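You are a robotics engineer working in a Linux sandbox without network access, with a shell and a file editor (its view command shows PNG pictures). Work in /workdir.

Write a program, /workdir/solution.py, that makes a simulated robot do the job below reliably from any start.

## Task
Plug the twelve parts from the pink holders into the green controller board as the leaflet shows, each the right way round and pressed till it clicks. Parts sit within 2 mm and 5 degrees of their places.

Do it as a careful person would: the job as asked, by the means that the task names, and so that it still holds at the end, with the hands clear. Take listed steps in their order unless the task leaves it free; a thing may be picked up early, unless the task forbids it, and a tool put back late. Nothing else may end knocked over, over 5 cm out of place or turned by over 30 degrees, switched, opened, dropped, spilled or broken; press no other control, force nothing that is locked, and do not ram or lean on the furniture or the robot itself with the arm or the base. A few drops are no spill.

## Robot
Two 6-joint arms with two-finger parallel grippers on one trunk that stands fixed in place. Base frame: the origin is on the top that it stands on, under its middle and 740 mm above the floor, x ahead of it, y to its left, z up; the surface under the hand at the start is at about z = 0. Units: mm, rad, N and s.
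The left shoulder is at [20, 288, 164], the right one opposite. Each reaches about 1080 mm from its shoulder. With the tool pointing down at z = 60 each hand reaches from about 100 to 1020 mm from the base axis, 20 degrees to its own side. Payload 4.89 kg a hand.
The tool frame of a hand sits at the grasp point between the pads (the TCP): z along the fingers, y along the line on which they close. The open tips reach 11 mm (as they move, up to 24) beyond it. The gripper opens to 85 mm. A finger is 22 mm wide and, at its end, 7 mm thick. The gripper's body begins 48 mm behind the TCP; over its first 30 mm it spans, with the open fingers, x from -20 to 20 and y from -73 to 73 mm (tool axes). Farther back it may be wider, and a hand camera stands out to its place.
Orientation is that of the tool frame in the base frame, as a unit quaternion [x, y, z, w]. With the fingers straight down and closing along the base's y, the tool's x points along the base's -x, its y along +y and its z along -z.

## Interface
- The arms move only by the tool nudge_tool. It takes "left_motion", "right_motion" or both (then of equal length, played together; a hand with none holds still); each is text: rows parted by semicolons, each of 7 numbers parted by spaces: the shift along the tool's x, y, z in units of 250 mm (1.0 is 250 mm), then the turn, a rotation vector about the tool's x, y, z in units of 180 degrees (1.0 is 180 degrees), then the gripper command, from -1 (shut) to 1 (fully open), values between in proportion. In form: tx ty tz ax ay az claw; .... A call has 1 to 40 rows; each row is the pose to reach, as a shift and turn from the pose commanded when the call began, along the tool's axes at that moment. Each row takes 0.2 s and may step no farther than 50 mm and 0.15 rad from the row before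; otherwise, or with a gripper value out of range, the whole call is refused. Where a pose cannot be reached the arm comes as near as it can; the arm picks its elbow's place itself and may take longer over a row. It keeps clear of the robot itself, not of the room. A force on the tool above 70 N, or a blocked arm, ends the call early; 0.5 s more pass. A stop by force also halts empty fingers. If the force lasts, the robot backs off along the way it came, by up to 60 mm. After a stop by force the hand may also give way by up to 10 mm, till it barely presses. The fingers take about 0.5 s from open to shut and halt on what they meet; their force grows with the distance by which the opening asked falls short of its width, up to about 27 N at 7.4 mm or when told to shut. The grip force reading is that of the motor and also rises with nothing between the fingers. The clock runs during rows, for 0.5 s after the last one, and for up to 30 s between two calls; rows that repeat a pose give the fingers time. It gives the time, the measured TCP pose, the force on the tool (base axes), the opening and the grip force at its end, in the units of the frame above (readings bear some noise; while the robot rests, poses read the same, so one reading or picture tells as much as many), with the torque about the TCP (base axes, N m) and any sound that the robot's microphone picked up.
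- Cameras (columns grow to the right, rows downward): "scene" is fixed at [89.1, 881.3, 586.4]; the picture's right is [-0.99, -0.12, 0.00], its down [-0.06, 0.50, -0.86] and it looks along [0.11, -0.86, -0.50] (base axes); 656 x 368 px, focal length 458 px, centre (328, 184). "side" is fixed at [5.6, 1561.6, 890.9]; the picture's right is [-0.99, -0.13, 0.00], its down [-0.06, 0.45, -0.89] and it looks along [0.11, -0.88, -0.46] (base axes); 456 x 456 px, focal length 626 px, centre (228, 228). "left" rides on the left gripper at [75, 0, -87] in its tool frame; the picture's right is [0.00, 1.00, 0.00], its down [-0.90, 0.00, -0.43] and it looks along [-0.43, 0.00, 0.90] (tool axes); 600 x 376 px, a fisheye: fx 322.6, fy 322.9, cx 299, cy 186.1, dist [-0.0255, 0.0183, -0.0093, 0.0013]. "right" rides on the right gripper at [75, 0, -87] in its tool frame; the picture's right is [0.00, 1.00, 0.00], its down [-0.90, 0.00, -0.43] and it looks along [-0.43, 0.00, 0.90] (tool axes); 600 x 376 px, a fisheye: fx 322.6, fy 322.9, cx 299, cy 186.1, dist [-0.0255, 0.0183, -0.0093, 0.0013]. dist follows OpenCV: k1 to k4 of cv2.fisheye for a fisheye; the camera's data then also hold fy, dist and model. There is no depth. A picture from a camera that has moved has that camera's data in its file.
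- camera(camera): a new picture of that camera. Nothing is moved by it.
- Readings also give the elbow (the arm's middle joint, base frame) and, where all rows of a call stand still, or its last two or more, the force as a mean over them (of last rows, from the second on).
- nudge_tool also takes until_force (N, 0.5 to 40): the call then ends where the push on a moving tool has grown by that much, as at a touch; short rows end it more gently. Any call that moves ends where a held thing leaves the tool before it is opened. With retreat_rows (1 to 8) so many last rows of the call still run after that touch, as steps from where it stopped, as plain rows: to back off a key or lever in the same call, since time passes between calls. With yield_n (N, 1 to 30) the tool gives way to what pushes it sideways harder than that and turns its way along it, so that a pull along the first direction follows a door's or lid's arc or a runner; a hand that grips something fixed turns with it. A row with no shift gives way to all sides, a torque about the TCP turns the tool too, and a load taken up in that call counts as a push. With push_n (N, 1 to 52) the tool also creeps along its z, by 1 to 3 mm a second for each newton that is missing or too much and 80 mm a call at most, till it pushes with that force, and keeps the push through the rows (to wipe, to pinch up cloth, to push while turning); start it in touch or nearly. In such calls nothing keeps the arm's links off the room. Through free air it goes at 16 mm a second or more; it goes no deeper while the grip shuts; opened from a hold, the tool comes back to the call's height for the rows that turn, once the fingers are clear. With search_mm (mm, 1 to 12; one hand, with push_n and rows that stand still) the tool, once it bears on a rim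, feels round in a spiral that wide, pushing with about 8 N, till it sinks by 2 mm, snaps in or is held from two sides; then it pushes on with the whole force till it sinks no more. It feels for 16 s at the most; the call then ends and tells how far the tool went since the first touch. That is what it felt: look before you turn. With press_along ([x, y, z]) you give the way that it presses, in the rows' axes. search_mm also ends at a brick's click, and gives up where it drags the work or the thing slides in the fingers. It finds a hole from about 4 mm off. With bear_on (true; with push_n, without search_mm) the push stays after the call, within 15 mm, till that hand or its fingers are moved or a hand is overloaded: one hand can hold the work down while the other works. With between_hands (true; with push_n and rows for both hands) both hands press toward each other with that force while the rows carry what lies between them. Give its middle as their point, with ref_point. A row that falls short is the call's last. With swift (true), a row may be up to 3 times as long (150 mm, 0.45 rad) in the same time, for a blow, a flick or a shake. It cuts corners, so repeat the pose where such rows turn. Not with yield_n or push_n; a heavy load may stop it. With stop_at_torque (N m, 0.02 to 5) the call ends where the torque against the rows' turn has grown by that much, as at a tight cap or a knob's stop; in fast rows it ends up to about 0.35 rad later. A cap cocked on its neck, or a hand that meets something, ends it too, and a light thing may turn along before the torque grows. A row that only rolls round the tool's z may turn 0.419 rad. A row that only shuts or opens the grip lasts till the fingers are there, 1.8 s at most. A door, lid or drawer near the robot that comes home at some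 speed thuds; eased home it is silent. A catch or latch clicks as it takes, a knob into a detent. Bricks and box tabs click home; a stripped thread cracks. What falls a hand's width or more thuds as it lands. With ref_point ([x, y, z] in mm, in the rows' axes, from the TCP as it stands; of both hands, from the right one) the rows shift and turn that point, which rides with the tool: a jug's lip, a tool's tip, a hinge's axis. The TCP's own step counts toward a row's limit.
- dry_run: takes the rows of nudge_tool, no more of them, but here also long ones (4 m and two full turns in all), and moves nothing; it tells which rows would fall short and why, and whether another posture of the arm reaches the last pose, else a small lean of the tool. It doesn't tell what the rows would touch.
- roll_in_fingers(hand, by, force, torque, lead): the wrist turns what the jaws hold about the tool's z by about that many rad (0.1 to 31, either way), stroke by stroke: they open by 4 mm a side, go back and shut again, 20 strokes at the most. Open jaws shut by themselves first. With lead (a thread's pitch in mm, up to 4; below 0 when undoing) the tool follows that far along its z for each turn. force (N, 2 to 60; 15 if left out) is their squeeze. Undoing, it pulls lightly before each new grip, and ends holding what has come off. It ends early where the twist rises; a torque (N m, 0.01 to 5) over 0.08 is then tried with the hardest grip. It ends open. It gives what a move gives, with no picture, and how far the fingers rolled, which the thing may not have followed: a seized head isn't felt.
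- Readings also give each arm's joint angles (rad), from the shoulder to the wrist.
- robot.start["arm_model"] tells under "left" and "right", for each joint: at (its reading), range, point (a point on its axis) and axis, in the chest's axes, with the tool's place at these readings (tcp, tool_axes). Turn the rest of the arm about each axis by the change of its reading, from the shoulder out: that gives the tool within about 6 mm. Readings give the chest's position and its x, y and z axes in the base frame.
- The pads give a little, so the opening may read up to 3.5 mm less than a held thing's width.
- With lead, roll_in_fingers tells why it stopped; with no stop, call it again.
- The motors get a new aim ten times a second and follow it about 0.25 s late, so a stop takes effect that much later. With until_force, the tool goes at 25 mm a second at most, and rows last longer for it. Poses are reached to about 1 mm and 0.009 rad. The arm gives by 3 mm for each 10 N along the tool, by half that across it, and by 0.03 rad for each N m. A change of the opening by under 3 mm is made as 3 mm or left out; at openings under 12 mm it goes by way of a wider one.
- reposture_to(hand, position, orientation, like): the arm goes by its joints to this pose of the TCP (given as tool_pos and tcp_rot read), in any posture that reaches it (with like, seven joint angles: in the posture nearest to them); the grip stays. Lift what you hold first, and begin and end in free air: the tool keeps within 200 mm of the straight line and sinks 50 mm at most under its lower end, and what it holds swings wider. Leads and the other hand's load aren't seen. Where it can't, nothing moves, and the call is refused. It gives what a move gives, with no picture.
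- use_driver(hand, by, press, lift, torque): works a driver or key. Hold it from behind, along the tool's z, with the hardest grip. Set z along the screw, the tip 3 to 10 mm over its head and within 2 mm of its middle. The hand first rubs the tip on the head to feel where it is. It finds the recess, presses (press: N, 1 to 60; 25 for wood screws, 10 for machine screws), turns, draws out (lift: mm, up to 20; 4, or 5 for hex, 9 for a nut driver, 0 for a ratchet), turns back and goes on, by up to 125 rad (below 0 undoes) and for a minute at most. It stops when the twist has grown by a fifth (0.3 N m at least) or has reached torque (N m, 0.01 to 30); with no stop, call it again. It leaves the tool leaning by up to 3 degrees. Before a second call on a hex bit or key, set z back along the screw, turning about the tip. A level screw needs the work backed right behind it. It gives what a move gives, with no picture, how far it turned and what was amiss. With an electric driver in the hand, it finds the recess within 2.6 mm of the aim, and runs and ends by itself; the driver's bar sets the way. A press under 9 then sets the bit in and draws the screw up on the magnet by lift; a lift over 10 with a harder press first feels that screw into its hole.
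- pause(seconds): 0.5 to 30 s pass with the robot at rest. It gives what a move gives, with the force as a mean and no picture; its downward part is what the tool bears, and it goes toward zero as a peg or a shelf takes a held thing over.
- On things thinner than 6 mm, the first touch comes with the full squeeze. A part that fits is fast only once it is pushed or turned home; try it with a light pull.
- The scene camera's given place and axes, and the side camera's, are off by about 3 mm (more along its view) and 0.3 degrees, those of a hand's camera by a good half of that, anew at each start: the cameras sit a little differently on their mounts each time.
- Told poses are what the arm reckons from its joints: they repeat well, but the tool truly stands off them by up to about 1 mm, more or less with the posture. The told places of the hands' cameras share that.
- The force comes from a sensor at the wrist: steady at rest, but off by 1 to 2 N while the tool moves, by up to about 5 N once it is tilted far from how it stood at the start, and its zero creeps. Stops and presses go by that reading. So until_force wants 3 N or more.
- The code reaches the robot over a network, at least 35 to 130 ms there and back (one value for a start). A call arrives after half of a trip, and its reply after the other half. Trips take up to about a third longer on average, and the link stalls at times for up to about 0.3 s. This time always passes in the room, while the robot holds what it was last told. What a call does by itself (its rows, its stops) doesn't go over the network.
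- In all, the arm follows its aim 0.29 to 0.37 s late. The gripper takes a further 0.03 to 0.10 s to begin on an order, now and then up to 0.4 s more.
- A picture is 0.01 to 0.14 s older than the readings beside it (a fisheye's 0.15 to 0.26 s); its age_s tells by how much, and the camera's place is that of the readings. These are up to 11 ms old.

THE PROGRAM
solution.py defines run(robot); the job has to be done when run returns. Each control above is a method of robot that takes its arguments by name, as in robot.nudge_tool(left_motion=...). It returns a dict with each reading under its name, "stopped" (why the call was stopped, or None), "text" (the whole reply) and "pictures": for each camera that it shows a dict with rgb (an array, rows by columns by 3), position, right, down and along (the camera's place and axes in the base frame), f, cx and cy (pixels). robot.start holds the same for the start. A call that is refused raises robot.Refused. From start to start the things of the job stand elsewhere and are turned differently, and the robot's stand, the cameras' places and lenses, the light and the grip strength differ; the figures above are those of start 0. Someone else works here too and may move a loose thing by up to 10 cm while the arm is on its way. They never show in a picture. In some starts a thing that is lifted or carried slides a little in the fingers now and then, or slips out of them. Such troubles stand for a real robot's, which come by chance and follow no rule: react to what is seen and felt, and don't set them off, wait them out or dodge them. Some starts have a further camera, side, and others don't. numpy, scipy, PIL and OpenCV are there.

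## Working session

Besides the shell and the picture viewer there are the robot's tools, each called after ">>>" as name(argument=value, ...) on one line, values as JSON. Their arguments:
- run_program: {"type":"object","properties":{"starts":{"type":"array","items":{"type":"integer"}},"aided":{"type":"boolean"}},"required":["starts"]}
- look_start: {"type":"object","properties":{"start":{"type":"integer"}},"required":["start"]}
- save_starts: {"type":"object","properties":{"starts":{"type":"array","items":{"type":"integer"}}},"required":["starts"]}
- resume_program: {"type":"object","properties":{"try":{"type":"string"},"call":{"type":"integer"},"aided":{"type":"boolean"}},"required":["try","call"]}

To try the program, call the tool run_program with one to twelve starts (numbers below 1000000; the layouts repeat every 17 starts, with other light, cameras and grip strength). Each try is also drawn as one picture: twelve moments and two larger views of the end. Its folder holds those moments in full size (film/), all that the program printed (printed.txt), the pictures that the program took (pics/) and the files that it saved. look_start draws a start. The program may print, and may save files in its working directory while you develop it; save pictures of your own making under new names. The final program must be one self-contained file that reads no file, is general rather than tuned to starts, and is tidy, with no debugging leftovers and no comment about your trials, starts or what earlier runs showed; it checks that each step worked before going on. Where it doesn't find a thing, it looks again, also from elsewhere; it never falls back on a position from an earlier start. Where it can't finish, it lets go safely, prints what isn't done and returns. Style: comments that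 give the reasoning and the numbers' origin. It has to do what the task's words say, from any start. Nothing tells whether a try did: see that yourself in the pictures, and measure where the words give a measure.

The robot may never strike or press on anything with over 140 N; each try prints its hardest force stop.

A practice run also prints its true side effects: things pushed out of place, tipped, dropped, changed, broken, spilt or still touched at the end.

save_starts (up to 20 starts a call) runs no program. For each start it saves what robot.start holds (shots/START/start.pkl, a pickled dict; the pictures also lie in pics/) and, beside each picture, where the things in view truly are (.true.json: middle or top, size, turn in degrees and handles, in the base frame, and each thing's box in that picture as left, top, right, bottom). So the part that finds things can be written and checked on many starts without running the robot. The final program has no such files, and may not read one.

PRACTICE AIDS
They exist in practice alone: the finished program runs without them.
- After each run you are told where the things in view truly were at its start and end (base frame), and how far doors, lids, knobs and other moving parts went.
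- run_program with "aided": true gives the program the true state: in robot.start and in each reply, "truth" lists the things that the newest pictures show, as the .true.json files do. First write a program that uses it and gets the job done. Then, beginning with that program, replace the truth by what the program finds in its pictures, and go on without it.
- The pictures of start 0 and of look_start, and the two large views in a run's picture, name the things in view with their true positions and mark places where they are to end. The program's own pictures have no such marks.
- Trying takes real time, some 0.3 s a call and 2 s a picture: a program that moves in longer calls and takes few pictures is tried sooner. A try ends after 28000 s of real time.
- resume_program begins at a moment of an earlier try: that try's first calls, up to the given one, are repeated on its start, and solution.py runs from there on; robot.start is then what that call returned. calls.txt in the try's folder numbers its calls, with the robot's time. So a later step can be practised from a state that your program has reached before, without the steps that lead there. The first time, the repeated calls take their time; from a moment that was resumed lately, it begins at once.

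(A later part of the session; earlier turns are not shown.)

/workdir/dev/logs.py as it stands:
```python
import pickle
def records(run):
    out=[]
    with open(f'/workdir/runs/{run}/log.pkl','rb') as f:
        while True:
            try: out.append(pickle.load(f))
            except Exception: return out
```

>>> run_program(starts=[108,109,110,111,112,113])

```text
start 108: the program ran to its end; ended at 676 s after 303 calls; force stops 0; side effects: none; picture: runs/025_start108/film.png
truly, at the start (base frame, mm): radio card middle [223.0, 89.0, 20.0], turned 56.0 degrees; processor module middle [470.0, 96.0, 8.0], turned -162.0 degrees; display module middle [138.0, -561.0, 10.0], turned -105.0 degrees; buzzer middle [261.0, -562.0, 10.0], turned -164.0 degrees; motor driver middle [118.0, 210.0, 12.0], turned -68.0 degrees; tilt sensor middle [396.0, 92.0, 8.0], turned 18.0 degrees; speed knob middle [415.0, -366.0, 9.0], turned 57.0 degrees; motor driver middle [191.0, -95.0, 12.0], turned -82.0 degrees; terminal block middle [399.0, 15.0, 11.0], turned -171.0 degrees; fuse middle [173.0, -37.0, 13.0], turned 4.0 degrees; relay middle [133.0, -202.0, 14.0], turned 46.0 degrees; terminal block middle [86.0, -287.0, 11.0], turned -21.0 degrees; controller leaflet middle [576.0, -150.0, 133.0], turned -90.0 degrees; module holder middle [282.0, 68.0, 8.0], turned -88.0 degrees; module holder middle [295.0, -440.0, 8.0], turned -90.0 degrees; roller middle [378.0, 280.0, 22.0], turned 0.0 degrees
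truly, at the end (base frame, mm): radio card middle [363.0, -103.0, 23.0], turned -90.0 degrees; processor module middle [363.0, -161.0, 22.0], turned -90.0 degrees; display module middle [363.0, -219.0, 24.0], turned -90.0 degrees; buzzer middle [363.0, -277.0, 24.0], turned -90.0 degrees; motor driver middle [313.0, -277.0, 26.0], turned -90.0 degrees; tilt sensor middle [313.0, -161.0, 22.0], turned -90.0 degrees; speed knob middle [313.0, -219.0, 29.0], turned -89.0 degrees; motor driver middle [313.0, -103.0, 26.0], turned -90.0 degrees; terminal block middle [263.0, -103.0, 24.0], turned -90.0 degrees; fuse middle [263.0, -161.0, 27.0], turned -90.0 degrees; relay middle [263.0, -219.0, 28.0], turned -90.0 degrees; terminal block middle [263.0, -277.0, 24.0], turned -90.0 degrees

start 109: the program ran to its end; ended at 904 s after 413 calls; force stops 0; side effects: none; picture: runs/025_start109/film.png
truly, at the start (base frame, mm): radio card middle [240.0, 298.0, 10.0], turned -130.0 degrees; processor module middle [188.0, -101.0, 8.0], turned -7.0 degrees; display module middle [349.0, -241.0, 13.0], turned 177.0 degrees; buzzer middle [197.0, -240.0, 12.0], turned -112.0 degrees; motor driver middle [152.0, 216.0, 12.0], turned -163.0 degrees; tilt sensor middle [401.0, 66.0, 8.0], turned 58.0 degrees; speed knob middle [436.0, -61.0, 9.0], turned -54.0 degrees; motor driver middle [425.0, -268.0, 12.0], turned -71.0 degrees; terminal block middle [171.0, 291.0, 11.0], turned -161.0 degrees; fuse middle [401.0, 136.0, 13.0], turned -75.0 degrees; relay middle [397.0, -425.0, 9.0], turned -121.0 degrees; terminal block middle [305.0, -480.0, 11.0], turned -26.0 degrees; controller leaflet middle [581.0, -22.0, 133.0], turned -87.0 degrees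; omni wheel leaflet middle [604.0, 620.0, 133.0], turned -90.0 degrees; roller middle [378.0, 380.0, 22.0], turned 0.0 degrees; roller middle [378.0, 440.0, 22.0], turned 0.0 degrees
truly, at the end (base frame, mm): radio card middle [363.0, -3.0, 23.0], turned -90.0 degrees; processor module middle [363.0, -61.0, 22.0], turned -90.0 degrees; display module middle [363.0, -119.0, 24.0], turned -89.0 degrees; buzzer middle [363.0, -177.0, 24.0], turned -90.0 degrees; motor driver middle [313.0, -3.0, 26.0], turned -90.0 degrees; tilt sensor middle [313.0, -61.0, 22.0], turned -90.0 degrees; speed knob middle [313.0, -119.0, 29.0], turned -89.0 degrees; motor driver middle [313.0, -177.0, 26.0], turned -90.0 degrees; terminal block middle [263.0, -3.0, 24.0], turned -90.0 degrees; fuse middle [263.0, -61.0, 27.0], turned 90.0 degrees; relay middle [263.0, -119.0, 28.0], turned -90.0 degrees; terminal block middle [263.0, -177.0, 24.0], turned -90.0 degrees

start 110: the program ran to its end; ended at 907 s after 378 calls; force stops 0; side effects: none; picture: runs/025_start110/film.png
truly, at the start (base frame, mm): radio card middle [289.0, 99.0, 12.0], turned -171.0 degrees; processor module middle [168.0, 342.0, 8.0], turned -37.0 degrees; display module middle [378.0, -346.0, 10.0], turned -60.0 degrees; buzzer middle [144.0, -120.0, 12.0], turned -34.0 degrees; motor driver middle [47.0, 114.0, 12.0], turned 62.0 degrees; tilt sensor middle [57.0, 210.0, 8.0], turned 26.0 degrees; speed knob middle [365.0, -13.0, 9.0], turned -176.0 degrees; motor driver middle [243.0, -231.0, 22.0], turned -43.0 degrees; terminal block middle [123.0, 102.0, 11.0], turned 152.0 degrees; fuse middle [134.0, -38.0, 13.0], turned -149.0 degrees; relay middle [319.0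, -437.0, 14.0], turned 51.0 degrees; terminal block middle [321.0, -203.0, 8.0], turned 23.0 degrees; controller leaflet middle [516.0, -85.0, 133.0], turned -88.0 degrees; module holder middle [245.0, -290.0, 8.0], turned -90.0 degrees; module holder middle [245.0, 210.0, 8.0], turned -90.0 degrees; roller middle [328.0, 430.0, 22.0], turned 0.0 degrees
truly, at the end (base frame, mm): radio card middle [313.0, 47.0, 23.0], turned -90.0 degrees; processor module middle [313.0, -11.0, 22.0], turned -90.0 degrees; display module middle [313.0, -69.0, 24.0], turned -90.0 degrees; buzzer middle [313.0, -127.0, 24.0], turned -88.0 degrees; motor driver middle [263.0, 47.0, 26.0], turned -90.0 degrees; tilt sensor middle [263.0, -11.0, 22.0], turned -90.0 degrees; speed knob middle [263.0, -69.0, 29.0], turned -91.0 degrees; motor driver middle [263.0, -127.0, 26.0], turned -90.0 degrees; terminal block middle [213.0, 47.0, 24.0], turned -90.0 degrees; fuse middle [213.0, -11.0, 27.0], turned 91.0 degrees; relay middle [213.0, -69.0, 28.0], turned -90.0 degrees; terminal block middle [213.0, -127.0, 24.0], turned -90.0 degrees

start 111: the program ran to its end; ended at 1063 s after 455 calls; force stops 0; side effects: none; picture: runs/025_start111/film.png
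truly, at the start (base frame, mm): radio card middle [301.0, 103.0, 13.0], turned -161.0 degrees; processor module middle [463.0, 266.0, 8.0], turned -107.0 degrees; display module middle [266.0, -457.0, 10.0], turned 79.0 degrees; buzzer middle [143.0, -130.0, 10.0], turned -96.0 degrees; motor driver middle [131.0, 18.0, 12.0], turned -107.0 degrees; tilt sensor middle [210.0, 102.0, 8.0], turned 91.0 degrees; speed knob middle [330.0, -187.0, 9.0], turned -170.0 degrees; motor driver middle [358.0, -251.0, 12.0], turned -36.0 degrees; terminal block middle [355.0, 129.0, 11.0], turned 87.0 degrees; fuse middle [63.0, 195.0, 13.0], turned 64.0 degrees; relay middle [71.0, -302.0, 14.0], turned 138.0 degrees; terminal block middle [115.0, -71.0, 11.0], turned 79.0 degrees; controller leaflet middle [523.0, -6.0, 133.0], turned -100.0 degrees; module holder middle [245.0, -290.0, 8.0], turned -90.0 degrees; roller middle [328.0, 430.0, 22.0], turned 0.0 degrees; omni wheel leaflet middle [554.0, 670.0, 133.0], turned -90.0 degrees
truly, at the end (base frame, mm): radio card middle [313.0, 47.0, 23.0], turned -89.0 degrees; processor module middle [313.0, -11.0, 22.0], turned -90.0 degrees; display module middle [313.0, -69.0, 24.0], turned -90.0 degrees; buzzer middle [313.0, -127.0, 24.0], turned -90.0 degrees; motor driver middle [263.0, 47.0, 26.0], turned -89.0 degrees; tilt sensor middle [263.0, -11.0, 22.0], turned -90.0 degrees; speed knob middle [263.0, -69.0, 29.0], turned -90.0 degrees; motor driver middle [263.0, -127.0, 26.0], turned -90.0 degrees; terminal block middle [213.0, -127.0, 24.0], turned -90.0 degrees; fuse middle [213.0, -11.0, 27.0], turned -89.0 degrees; relay middle [213.0, -69.0, 28.0], turned -90.0 degrees; terminal block middle [213.0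, 47.0, 24.0], turned -90.0 degrees

start 112: the program ran to its end; ended at 925 s after 393 calls; force stops 0; side effects: none; picture: runs/025_start112/film.png
truly, at the start (base frame, mm): radio card middle [368.0, 169.0, 10.0], turned 75.0 degrees; processor module middle [98.0, 96.0, 8.0], turned 150.0 degrees; display module middle [435.0, -242.0, 10.0], turned -58.0 degrees; buzzer middle [185.0, -119.0, 10.0], turned -91.0 degrees; motor driver middle [230.0, 183.0, 22.0], turned -43.0 degrees; tilt sensor middle [163.0, 20.0, 8.0], turned -149.0 degrees; speed knob middle [145.0, -264.0, 9.0], turned -175.0 degrees; motor driver middle [200.0, -276.0, 12.0], turned -166.0 degrees; terminal block middle [164.0, -52.0, 11.0], turned 13.0 degrees; fuse middle [383.0, 307.0, 13.0], turned 173.0 degrees; relay middle [433.0, -148.0, 14.0], turned 36.0 degrees; terminal block middle [195.0, 41.0, 8.0], turned -101.0 degrees; controller leaflet middle [532.0, 118.0, 133.0], turned -96.0 degrees; module holder middle [295.0, -240.0, 8.0], turned -90.0 degrees; module holder middle [288.0, 264.0, 8.0], turned -95.0 degrees; roller middle [378.0, 480.0, 22.0], turned 0.0 degrees
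truly, at the end (base frame, mm): radio card middle [363.0, 97.0, 23.0], turned -90.0 degrees; processor module middle [363.0, 39.0, 22.0], turned -90.0 degrees; display module middle [363.0, -19.0, 24.0], turned -90.0 degrees; buzzer middle [363.0, -77.0, 24.0], turned -90.0 degrees; motor driver middle [313.0, 97.0, 26.0], turned -90.0 degrees; tilt sensor middle [313.0, 39.0, 22.0], turned -90.0 degrees; speed knob middle [313.0, -19.0, 29.0], turned -90.0 degrees; motor driver middle [313.0, -77.0, 26.0], turned -90.0 degrees; terminal block middle [263.0, 97.0, 24.0], turned -90.0 degrees; fuse middle [263.0, 39.0, 27.0], turned 90.0 degrees; relay middle [263.0, -18.0, 29.0], turned -90.0 degrees; terminal block middle [263.0, -77.0, 24.0], turned -90.0 degrees

start 113: the program ran to its end; ended at 1028 s after 455 calls; force stops 0; side effects: none; picture: runs/025_start113/film.png
truly, at the start (base frame, mm): radio card middle [189.0, 292.0, 20.0], turned -88.0 degrees; processor module middle [220.0, 207.0, 10.0], turned 164.0 degrees; display module middle [372.0, -119.0, 10.0], turned -135.0 degrees; buzzer middle [274.0, -334.0, 10.0], turned -15.0 degrees; motor driver middle [400.0, 273.0, 12.0], turned -91.0 degrees; tilt sensor middle [80.0, 263.0, 8.0], turned 144.0 degrees; speed knob middle [130.0, -285.0, 9.0], turned 57.0 degrees; motor driver middle [360.0, 24.0, 12.0], turned -172.0 degrees; terminal block middle [103.0, 162.0, 11.0], turned 136.0 degrees; fuse middle [364.0, 222.0, 13.0], turned -155.0 degrees; relay middle [215.0, -318.0, 14.0], turned -112.0 degrees; terminal block middle [152.0, 27.0, 8.0], turned 106.0 degrees; controller leaflet middle [540.0, 15.0, 133.0], turned -82.0 degrees
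truly, at the end (base frame, mm): radio card middle [313.0, 147.0, 23.0], turned -90.0 degrees; processor module middle [313.0, 89.0, 22.0], turned -90.0 degrees; display module middle [313.0, 31.0, 24.0], turned -90.0 degrees; buzzer middle [313.0, -27.0, 24.0], turned -89.0 degrees; motor driver middle [263.0, -27.0, 26.0], turned -89.0 degrees; tilt sensor middle [263.0, 89.0, 22.0], turned -90.0 degrees; speed knob middle [263.0, 31.0, 29.0], turned -92.0 degrees; motor driver middle [263.0, 147.0, 26.0], turned -90.0 degrees; terminal block middle [213.0, 147.0, 24.0], turned -90.0 degrees; fuse middle [212.0, 89.0, 27.0], turned -90.0 degrees; relay middle [213.0, 31.0, 28.0], turned -90.0 degrees; terminal block middle [213.0, -27.0, 24.0], turned -90.0 degrees
```

```bash
cd /workdir; grep -E "TROUBLE|shove|SKEW|RENAMED|see:|real |Not done" runs/025_*/out.txt | cut -c1-220
```

```text
runs/025_start108/out.txt:[303] real 701 cpu 57 MB 442
runs/025_start109/out.txt:[76] TROUBLE the left hand has lost its load
runs/025_start109/out.txt:[360] TROUBLE the fingers stand 27 mm apart, which is not the terminal
runs/025_start109/out.txt:[413] real 964 cpu 81 MB 406
runs/025_start110/out.txt:[378] real 975 cpu 71 MB 436
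runs/025_start111/out.txt:[25]    see: the left hand stopped 4 mm short (None)
runs/025_start111/out.txt:[57] TROUBLE the right hand has lost its load
runs/025_start111/out.txt:[130] TROUBLE the left hand has lost its load
runs/025_start111/out.txt:[218] TROUBLE the left hand has lost its load
runs/025_start111/out.txt:[455] real 1091 cpu 95 MB 413
runs/025_start112/out.txt:[228] TROUBLE the right hand stopped 656 mm short (None)
runs/025_start112/out.txt:[231] TROUBLE the right hand stopped 250 mm short (None)
runs/025_start112/out.txt:[393] real 979 cpu 91 MB 416
runs/025_start113/out.txt:[228] TROUBLE the right hand stopped 447 mm short (None)
runs/025_start113/out.txt:[231] TROUBLE the right hand stopped 419 mm short (None)
runs/025_start113/out.txt:[234] TROUBLE the right hand stopped 381 mm short (None)
runs/025_start113/out.txt:[334] TROUBLE the left hand has lost its load
runs/025_start113/out.txt:[418] TROUBLE the terminal doesn't go in
runs/025_start113/out.txt:[455] real 1079 cpu 79 MB 416
```

View /workdir/runs/025_start113/film.png

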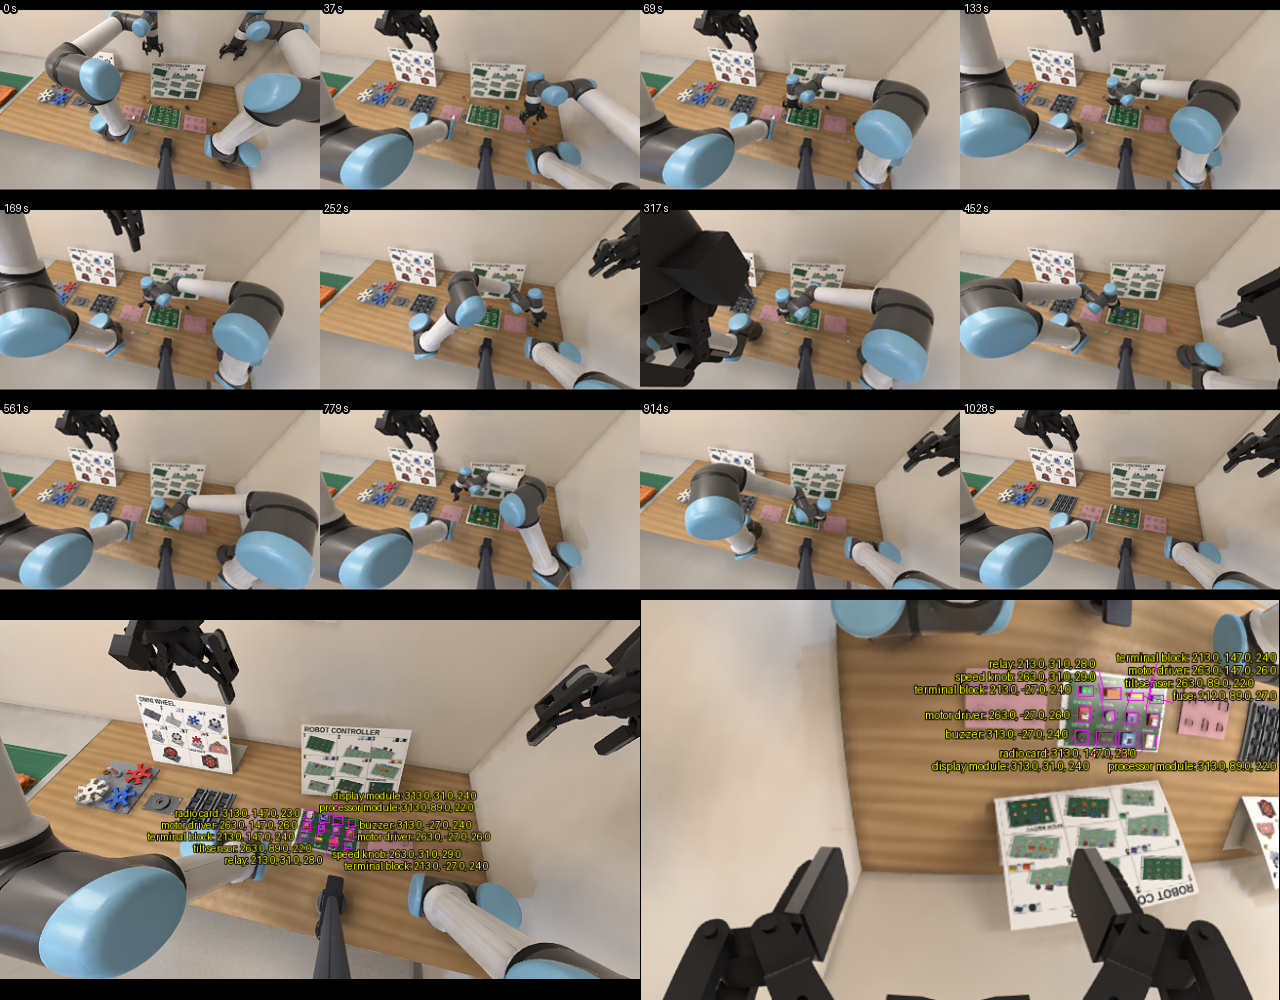

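```bash
cd /workdir; cat dev/t_calls.py | head -40; grep -nE "^\[2(1[5-9]|2[0-9]|3[0-9])\]" runs/025_start112/out.txt | cut -c1-250; echo; grep -nE "^\[2(1[5-9]|2[0-9]|3[0-9])\]" runs/025_start113/out.txt | cut -c1-250
```

```text
from lib import *
from logs import records
log=records(sys.argv[1])
for i in range(int(sys.argv[2]),int(sys.argv[3])+1):
    n,k,r=log[i]
    if 'left_tool_pos' not in r or n.startswith('camera'): print(i,n); continue
    side='left' if 'left_motion' in k else 'right'
    T=pose(Rotation.from_quat(r[side+'_tcp_rot']).as_matrix(),r[side+'_tool_pos'])
    print(i,n[11:],side,len(k.get(side+'_motion','').split(';')),T[:3,3],'z',T[:3,2],'x',T[:3,0],'gap',r[side+'_finger_gap'],'F',r[side+'_force'],'q',np.delete(r[side+'_joint angles'],2),(r['stopped'] or '')[:40],r.get('heard') or '')
79:[215]    held 0.21 slid 0.0 [-1.12  0.52 -0.  ] [ 0. -2.  0.]
80:[215]    board 0.56 [-0.09 -0.31  0.    0.    0.   -0.  ]
81:[216]    aim [-0.27 -0.09 11.13]
82:[217]    push [-1.27  0.31 -5.47] [ 0.8 -0.3  0.6] snap [[-0.6, 0.5, -13.8]] it sank and bears again, or is held from two sides; the comm
83:[217]    push [-1.27  0.31 -5.47] [ 0.8 -0.3  0.6] snap [[-0.6, 0.5, -13.8]] it sank and bears again, or is held from two sides; the comm
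84:[219] ('motor', -87, 3) 524.8
85:[224]    examine motor n2 [230.4 182.8  22. ] yaw -43 z 1.00 c 0.57 lead 0.34
86:[224]    move right cost 2.0 plugs True width 22.0 play 5.0 lean 0 tilt 0 goal tilt 0 [314.  96.  14.]
87:[227]    recover from: the right hand stopped 656 mm short (None)
88:[228] TROUBLE the right hand stopped 656 mm short (None)
89:[228]    move right cost 2.0 plugs True width 22.0 play 5.0 lean 0 tilt 0 goal tilt 0 [314.  96.  14.]
90:[230]    recover from: the right hand stopped 250 mm short (None)
91:[231] TROUBLE the right hand stopped 250 mm short (None)
92:[231]    move right cost 2.1 plugs True width 28.0 play 5.0 lean 0 tilt 0 goal tilt 0 [314.  96.  14.]
93:[236]    hover 0.51 [ 1.54  0.35 -0.   -0.   -0.   -0.56]
94:[238]    down [ 0.06  0.53  0.07 -0.    0.01  0.  ] None
95:[239]    gap 28.1 of 28.0 force [-0.3 -0.6  0.3] 38.5

85:[215]    aim [-0.36  0.35  8.86]
86:[216]    push [-0.56 -0.25 -0.14] [ 1.4 -0.9  2.3] snap [[-0.5, 0.0, -1.1]] it sank and bears again, or is held from two sides; the comm
87:[218] ('fuse', -29, -47) 503.4
88:[223]    examine fuse n2 [364.2 222.5  13.3] yaw -156 z 1.00 c 0.30 lead 0.14
89:[223]    move right cost 1.2 plugs True width 9.0 play 5.0 lean 0 tilt 0 goal tilt 0 [214.  89.  13.]
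90:[227]    recover from: the right hand stopped 447 mm short (None)
91:[228] TROUBLE the right hand stopped 447 mm short (None)
92:[228]    move right cost 1.2 plugs True width 9.0 play 5.0 lean 0 tilt 0 goal tilt 0 [214.  89.  13.]
93:[230]    recover from: the right hand stopped 419 mm short (None)
94:[231] TROUBLE the right hand stopped 419 mm short (None)
95:[231]    move right cost 2.3 plugs True width 28.8 play 5.0 lean 0 tilt 0 goal tilt 0 [214.  89.  13.]
96:[233]    recover from: the right hand stopped 381 mm short (None)
97:[234] TROUBLE the right hand stopped 381 mm short (None)
98:[234]    move right cost 2.3 plugs True width 28.8 play 5.0 lean 0 tilt 0 goal tilt 0 [214.  89.  13.]
99:[238]    hover 0.44 [-0.02  0.49  0.    0.   -0.    1.02]
```

```bash
cd /workdir; python dev/t_calls.py runs/025_start112 220 236 2>&1 | cut -c1-260; echo;  python dev/t_calls.py runs/025_start113 220 240 2>&1 | cut -c1-260; cat dev/t_short.py
```

```text
Traceback (most recent call last):
  File "/workdir/dev/t_calls.py", line 3, in <module>
    log=records(sys.argv[1])
  File "/workdir/dev/logs.py", line 4, in records
    with open(f'/workdir/runs/{run}/log.pkl','rb') as f:
         ~~~~^^^^^^^^^^^^^^^^^^^^^^^^^^^^^^^^^^^^^
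FileNotFoundError: [Errno 2] No such file or directory: '/workdir/runs/runs/025_start112/log.pkl'

Traceback (most recent call last):
  File "/workdir/dev/t_calls.py", line 3, in <module>
    log=records(sys.argv[1])
  File "/workdir/dev/logs.py", line 4, in records
    with open(f'/workdir/runs/{run}/log.pkl','rb') as f:
         ~~~~^^^^^^^^^^^^^^^^^^^^^^^^^^^^^^^^^^^^^
FileNotFoundError: [Errno 2] No such file or directory: '/workdir/runs/runs/025_start113/log.pkl'
from lib import *
for run in sys.argv[1:]:
    calls=sorted({int(m[1]) for l in open(f'runs/{run}/out.txt') for m in [re.match(r'\[(\d+)\]\s+(recover from|see|recover again):.* short',l)] if m})
    S=Session(run); sc=rebuilt(S)
    for i in calls:
        S.at(i); arm=next(a for a in S.cell.arms if a.name+'_motion' in S.log[i][1])
        b=arm_balls(arm.side,arm.joints); o=arm_balls(-arm.side,arm.other.joints)
        d=length(b[:,None]-o)-KEEP_RADII[:,None]-KEEP_RADII; a,c=np.unravel_index(d.argmin(),d.shape)
        p=length(b[:,None]-POLE_BALLS[:,:3])-KEEP_RADII[:,None]-POLE_BALLS[:,3]-6; pa,pc=np.unravel_index(p.argmin(),p.shape)
        print(run,i,S.log[i][0][-28:],arm.name,'over other own pole wrist room',arm.air_clearances(arm.joints[None]).round()[0],'pair',a,BALL_LINKS[a],c,BALL_LINKS[c],'pole',pa,BALL_LINKS[pa],pc,arm.joints,arm.other.joints)
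```

```bash
cd /workdir; python dev/t_calls.py 025_start112 222 236 2>&1 | cut -c1-260; echo;  python dev/t_calls.py 025_start113 222 238 2>&1 | cut -c1-260; python dev/t_short.py 025_start112 025_start113 025_start111
```

```text
222 camera:work_on/part_for/examine/see/look
223 examine/see/go/go_joints left 17 [186.3 125.3  67.4] z [ 0.13 -0.22 -0.97] x [-0.48  0.84 -0.25] gap 85.1 F [1.8, -0.4, -1.4] q [ 0.65 -0.34  2.73  2.63  1.48 -0.38]  
224 camera:work_on/part_for/examine/see/look
225 work_on/work/pick/set_opening right 3 [ -55.2 -123.7  690.7] z [ 0.  0. -1.] x [-0.07 -1.   -0.  ] gap 44.8 F [0.3, -0.5, -0.3] q [ 1.51 -0.    0.51  0.5   1.57  0.01]  
226 pick/come_over/make_way/go_joints left 18 [213.5 286.4 616.4] z [-0. -0. -1.] x [-1. -0.  0.] gap 85.1 F [1.2, -0.6, -1.2] q [-0.01 -0.45  1.1   0.65  1.57 -0.  ]  
227 pick/come_over/go/go_joints right 21 [-31.2 -37.  647.9] z [ 0.  0. -1.] x [ 0.21 -0.98  0.  ] gap 44.8 F [-0.5, -1.0, 0.4] q [ 1.46  0.04  0.65  0.69  1.57 -0.32]  
228 work/recover/let_go/set_opening right 3 [-31.2 -37.  647.9] z [ 0.  0. -1.] x [ 0.21 -0.98 -0.  ] gap 54.7 F [0.1, -0.7, 0.5] q [ 1.46  0.04  0.65  0.7   1.57 -0.32]  
229 work_on/work/pick/set_opening right 3 [-31.2 -37.  647.9] z [ 0.  0. -1.] x [ 0.21 -0.98 -0.  ] gap 44.8 F [-0.1, -1.3, 0.2] q [ 1.46  0.04  0.65  0.7   1.57 -0.32]  
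230 pick/come_over/go/go_joints right 15 [-30.5 -36.1 677.4] z [ 0.  0. -1.] x [ 0.21 -0.98 -0.  ] gap 44.8 F [-1.0, -0.7, -0.2] q [ 1.46  0.16  0.38  0.55  1.57 -0.33]  
231 work/recover/let_go/set_opening right 3 [-30.5 -36.2 677.3] z [ 0.  0. -1.] x [ 0.21 -0.98 -0.  ] gap 54.7 F [-0.5, -0.9, -0.3] q [ 1.46  0.16  0.38  0.55  1.57 -0.33]  
232 work_on/work/pick/set_opening right 3 [-30.5 -36.2 677.3] z [ 0.  0. -1.] x [ 0.21 -0.98 -0.  ] gap 44.8 F [-0.8, -0.5, -0.2] q [ 1.46  0.16  0.38  0.55  1.57 -0.33]  
233 pick/come_over/make_way/go_joints left 7 [160.8 159.9 688.8] z [ 0. -0. -1.] x [-0.76  0.65 -0.  ] gap 85.1 F [1.5, -1.4, -0.7] q [ 0.7  -0.1   0.6   0.5   1.57 -0.  ]  
234 pick/come_over/go/go_joints right 20 [373.  132.9 447.7] z [ 0.06 -0.06 -1.  ] x [-0.98 -0.17 -0.05] gap 44.8 F [0.2, -1.4, 0.0] q [0.87 0.38 0.85 1.23 1.65 0.71]  
235 pick/come_over/go/go_joints right 20 [230.1 183.4  87.3] z [ 0.  0. -1.] x [-0.73  0.68  0.  ] gap 44.8 F [-0.4, -0.5, 0.3] q [1.08 0.45 1.71 2.16 1.57 1.83]  
236 camera:fill_socket/work_on/work/pick/last_look/look

222 examine/see/go/go_joints left 22 [379.2 222.5  64.8] z [ 0.5  -0.   -0.86] x [-0.86  0.   -0.5 ] gap 85.2 F [-0.4, -0.6, 0.9] q [0.28 0.02 2.73 3.27 1.71 0.24]  
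223 camera:work_on/part_for/examine/see/look
224 work_on/work/pick/set_opening right 3 [ -51.6 -122.8  692.6] z [-0.  0. -1.] x [-0.07 -1.   -0.  ] gap 45.2 F [0.9, -0.5, -0.6] q [ 1.49  0.    0.49  0.5   1.57 -0.01]  
225 pick/come_over/make_way/go_joints left 12 [450.9 255.  446.8] z [ 0.2   0.03 -0.98] x [-0.98  0.02 -0.2 ] gap 85.2 F [0.3, -0.1, 0.1] q [ 0.11 -0.29  1.62  1.53  1.62  0.09]  
226 pick/come_over/make_way/go_joints left 11 [212.5 285.2 616.4] z [-0.  0. -1.] x [-1. -0.  0.] gap 85.2 F [0.1, -0.2, 0.4] q [ 0.01 -0.45  1.1   0.65  1.57  0.01]  
227 pick/come_over/go/go_joints right 18 [-38.9 -52.6 672.7] z [ 0.01  0.04 -1.  ] x [ 0.15 -0.99 -0.04] gap 45.2 F [1.4, -0.8, 0.5] q [ 1.48  0.06  0.55  0.65  1.58 -0.24]  
228 work/recover/let_go/set_opening right 3 [-39.  -52.7 672.7] z [ 0.01  0.04 -1.  ] x [ 0.15 -0.99 -0.04] gap 55.2 F [1.2, -0.7, 0.8] q [ 1.48  0.05  0.55  0.65  1.58 -0.24]  
229 work_on/work/pick/set_opening right 3 [-39.  -52.7 672.7] z [ 0.01  0.04 -1.  ] x [ 0.15 -0.99 -0.04] gap 45.2 F [1.0, -0.9, 0.7] q [ 1.48  0.05  0.55  0.65  1.58 -0.24]  
230 pick/come_over/go/go_joints right 15 [-39.  -52.7 672.6] z [ 0.01  0.04 -1.  ] x [ 0.15 -0.99 -0.04] gap 45.2 F [1.4, -0.9, 0.9] q [ 1.48  0.05  0.55  0.65  1.58 -0.24]  
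231 work/recover/let_go/set_opening right 3 [-39.  -52.7 672.6] z [ 0.01  0.04 -1.  ] x [ 0.15 -0.99 -0.04] gap 55.2 F [1.1, -0.6, 0.6] q [ 1.48  0.05  0.55  0.65  1.58 -0.24]  
232 work_on/work/pick/set_opening right 3 [-39.  -52.7 672.6] z [ 0.01  0.04 -1.  ] x [ 0.15 -0.99 -0.04] gap 45.2 F [1.1, -0.8, 0.8] q [ 1.48  0.05  0.55  0.65  1.58 -0.24]  
233 pick/come_over/go/go_joints right 18 [-39.  -52.7 672.6] z [ 0.01  0.04 -1.  ] x [ 0.15 -0.99 -0.04] gap 45.2 F [1.3, -1.0, 0.6] q [ 1.48  0.05  0.55  0.65  1.58 -0.24]  
234 work/recover/let_go/set_opening right 3 [-39.  -52.7 672.6] z [ 0.01  0.04 -1.  ] x [ 0.15 -0.99 -0.04] gap 55.2 F [1.3, -0.9, 1.1] q [ 1.48  0.05  0.55  0.65  1.58 -0.24]  
235 work_on/work/pick/set_opening right 3 [-39.  -52.7 672.5] z [ 0.01  0.04 -1.  ] x [ 0.15 -0.99 -0.04] gap 45.2 F [1.2, -0.7, 1.0] q [ 1.48  0.05  0.55  0.65  1.58 -0.24]  
236 pick/come_over/go/go_joints right 14 [180.3  86.5 429.6] z [-0.16 -0.07 -0.99] x [ 0.11 -0.99  0.05] gap 45.2 F [0.9, -1.1, 0.0] q [ 1.03  0.12  1.2   1.18  1.47 -0.65]  
237 pick/come_over/go/go_joints right 13 [362.6 223.2  78.9] z [-0.01  0.   -1.  ] x [ 0.41 -0.91 -0.01] gap 45.2 F [1.1, -0.7, 0.5] q [ 0.94  0.64  1.43  2.06  1.57 -1.06]  
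238 camera:fill_socket/work_on/work/pick/last_look/look
025_start112 227 :pick/come_over/go/go_joints right over other own pole wrist room [554. 184.  78.  10. 234.  52.] pair 52 8 21 3 pole 52 8 25 [ 1.46  0.04  0.65  0.69  1.57 -0.32] [-0.01 -0.45  1.1   0.65  1.57 -0.  ]
025_start112 230 :pick/come_over/go/go_joints right over other own pole wrist room [584. 194.  69.  16. 235.  52.] pair 52 8 21 3 pole 52 8 26 [ 1.46  0.16  0.38  0.55  1.57 -0.33] [-0.01 -0.45  1.1   0.65  1.57 -0.  ]
025_start113 227 :pick/come_over/go/go_joints right over other own pole wrist room [579. 205.  78.  16. 213.  51.] pair 52 8 21 3 pole 52 8 26 [ 1.48  0.06  0.55  0.65  1.58 -0.24] [ 0.01 -0.45  1.1   0.65  1.57  0.01]
025_start113 230 :pick/come_over/go/go_joints right over other own pole wrist room [578. 206.  77.  17. 212.  51.] pair 52 8 21 3 pole 52 8 26 [ 1.48  0.05  0.55  0.65  1.58 -0.24] [ 0.01 -0.45  1.1   0.65  1.57  0.01]
025_start113 233 :pick/come_over/go/go_joints right over other own pole wrist room [578. 206.  77.  16. 212.  51.] pair 52 8 21 3 pole 52 8 26 [ 1.48  0.05  0.55  0.65  1.58 -0.24] [ 0.01 -0.45  1.1   0.65  1.57  0.01]
025_start111 25 asure_board/see/go/go_joints left over other own pole wrist room [ 34. 224.  96. 143. 443.  36.] pair 53 8 8 1 pole 21 3 20 [0.65 0.41 1.75 1.74 1.26 0.58] [ 0.   -0.45  1.1   0.65  1.57  0.  ]
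```

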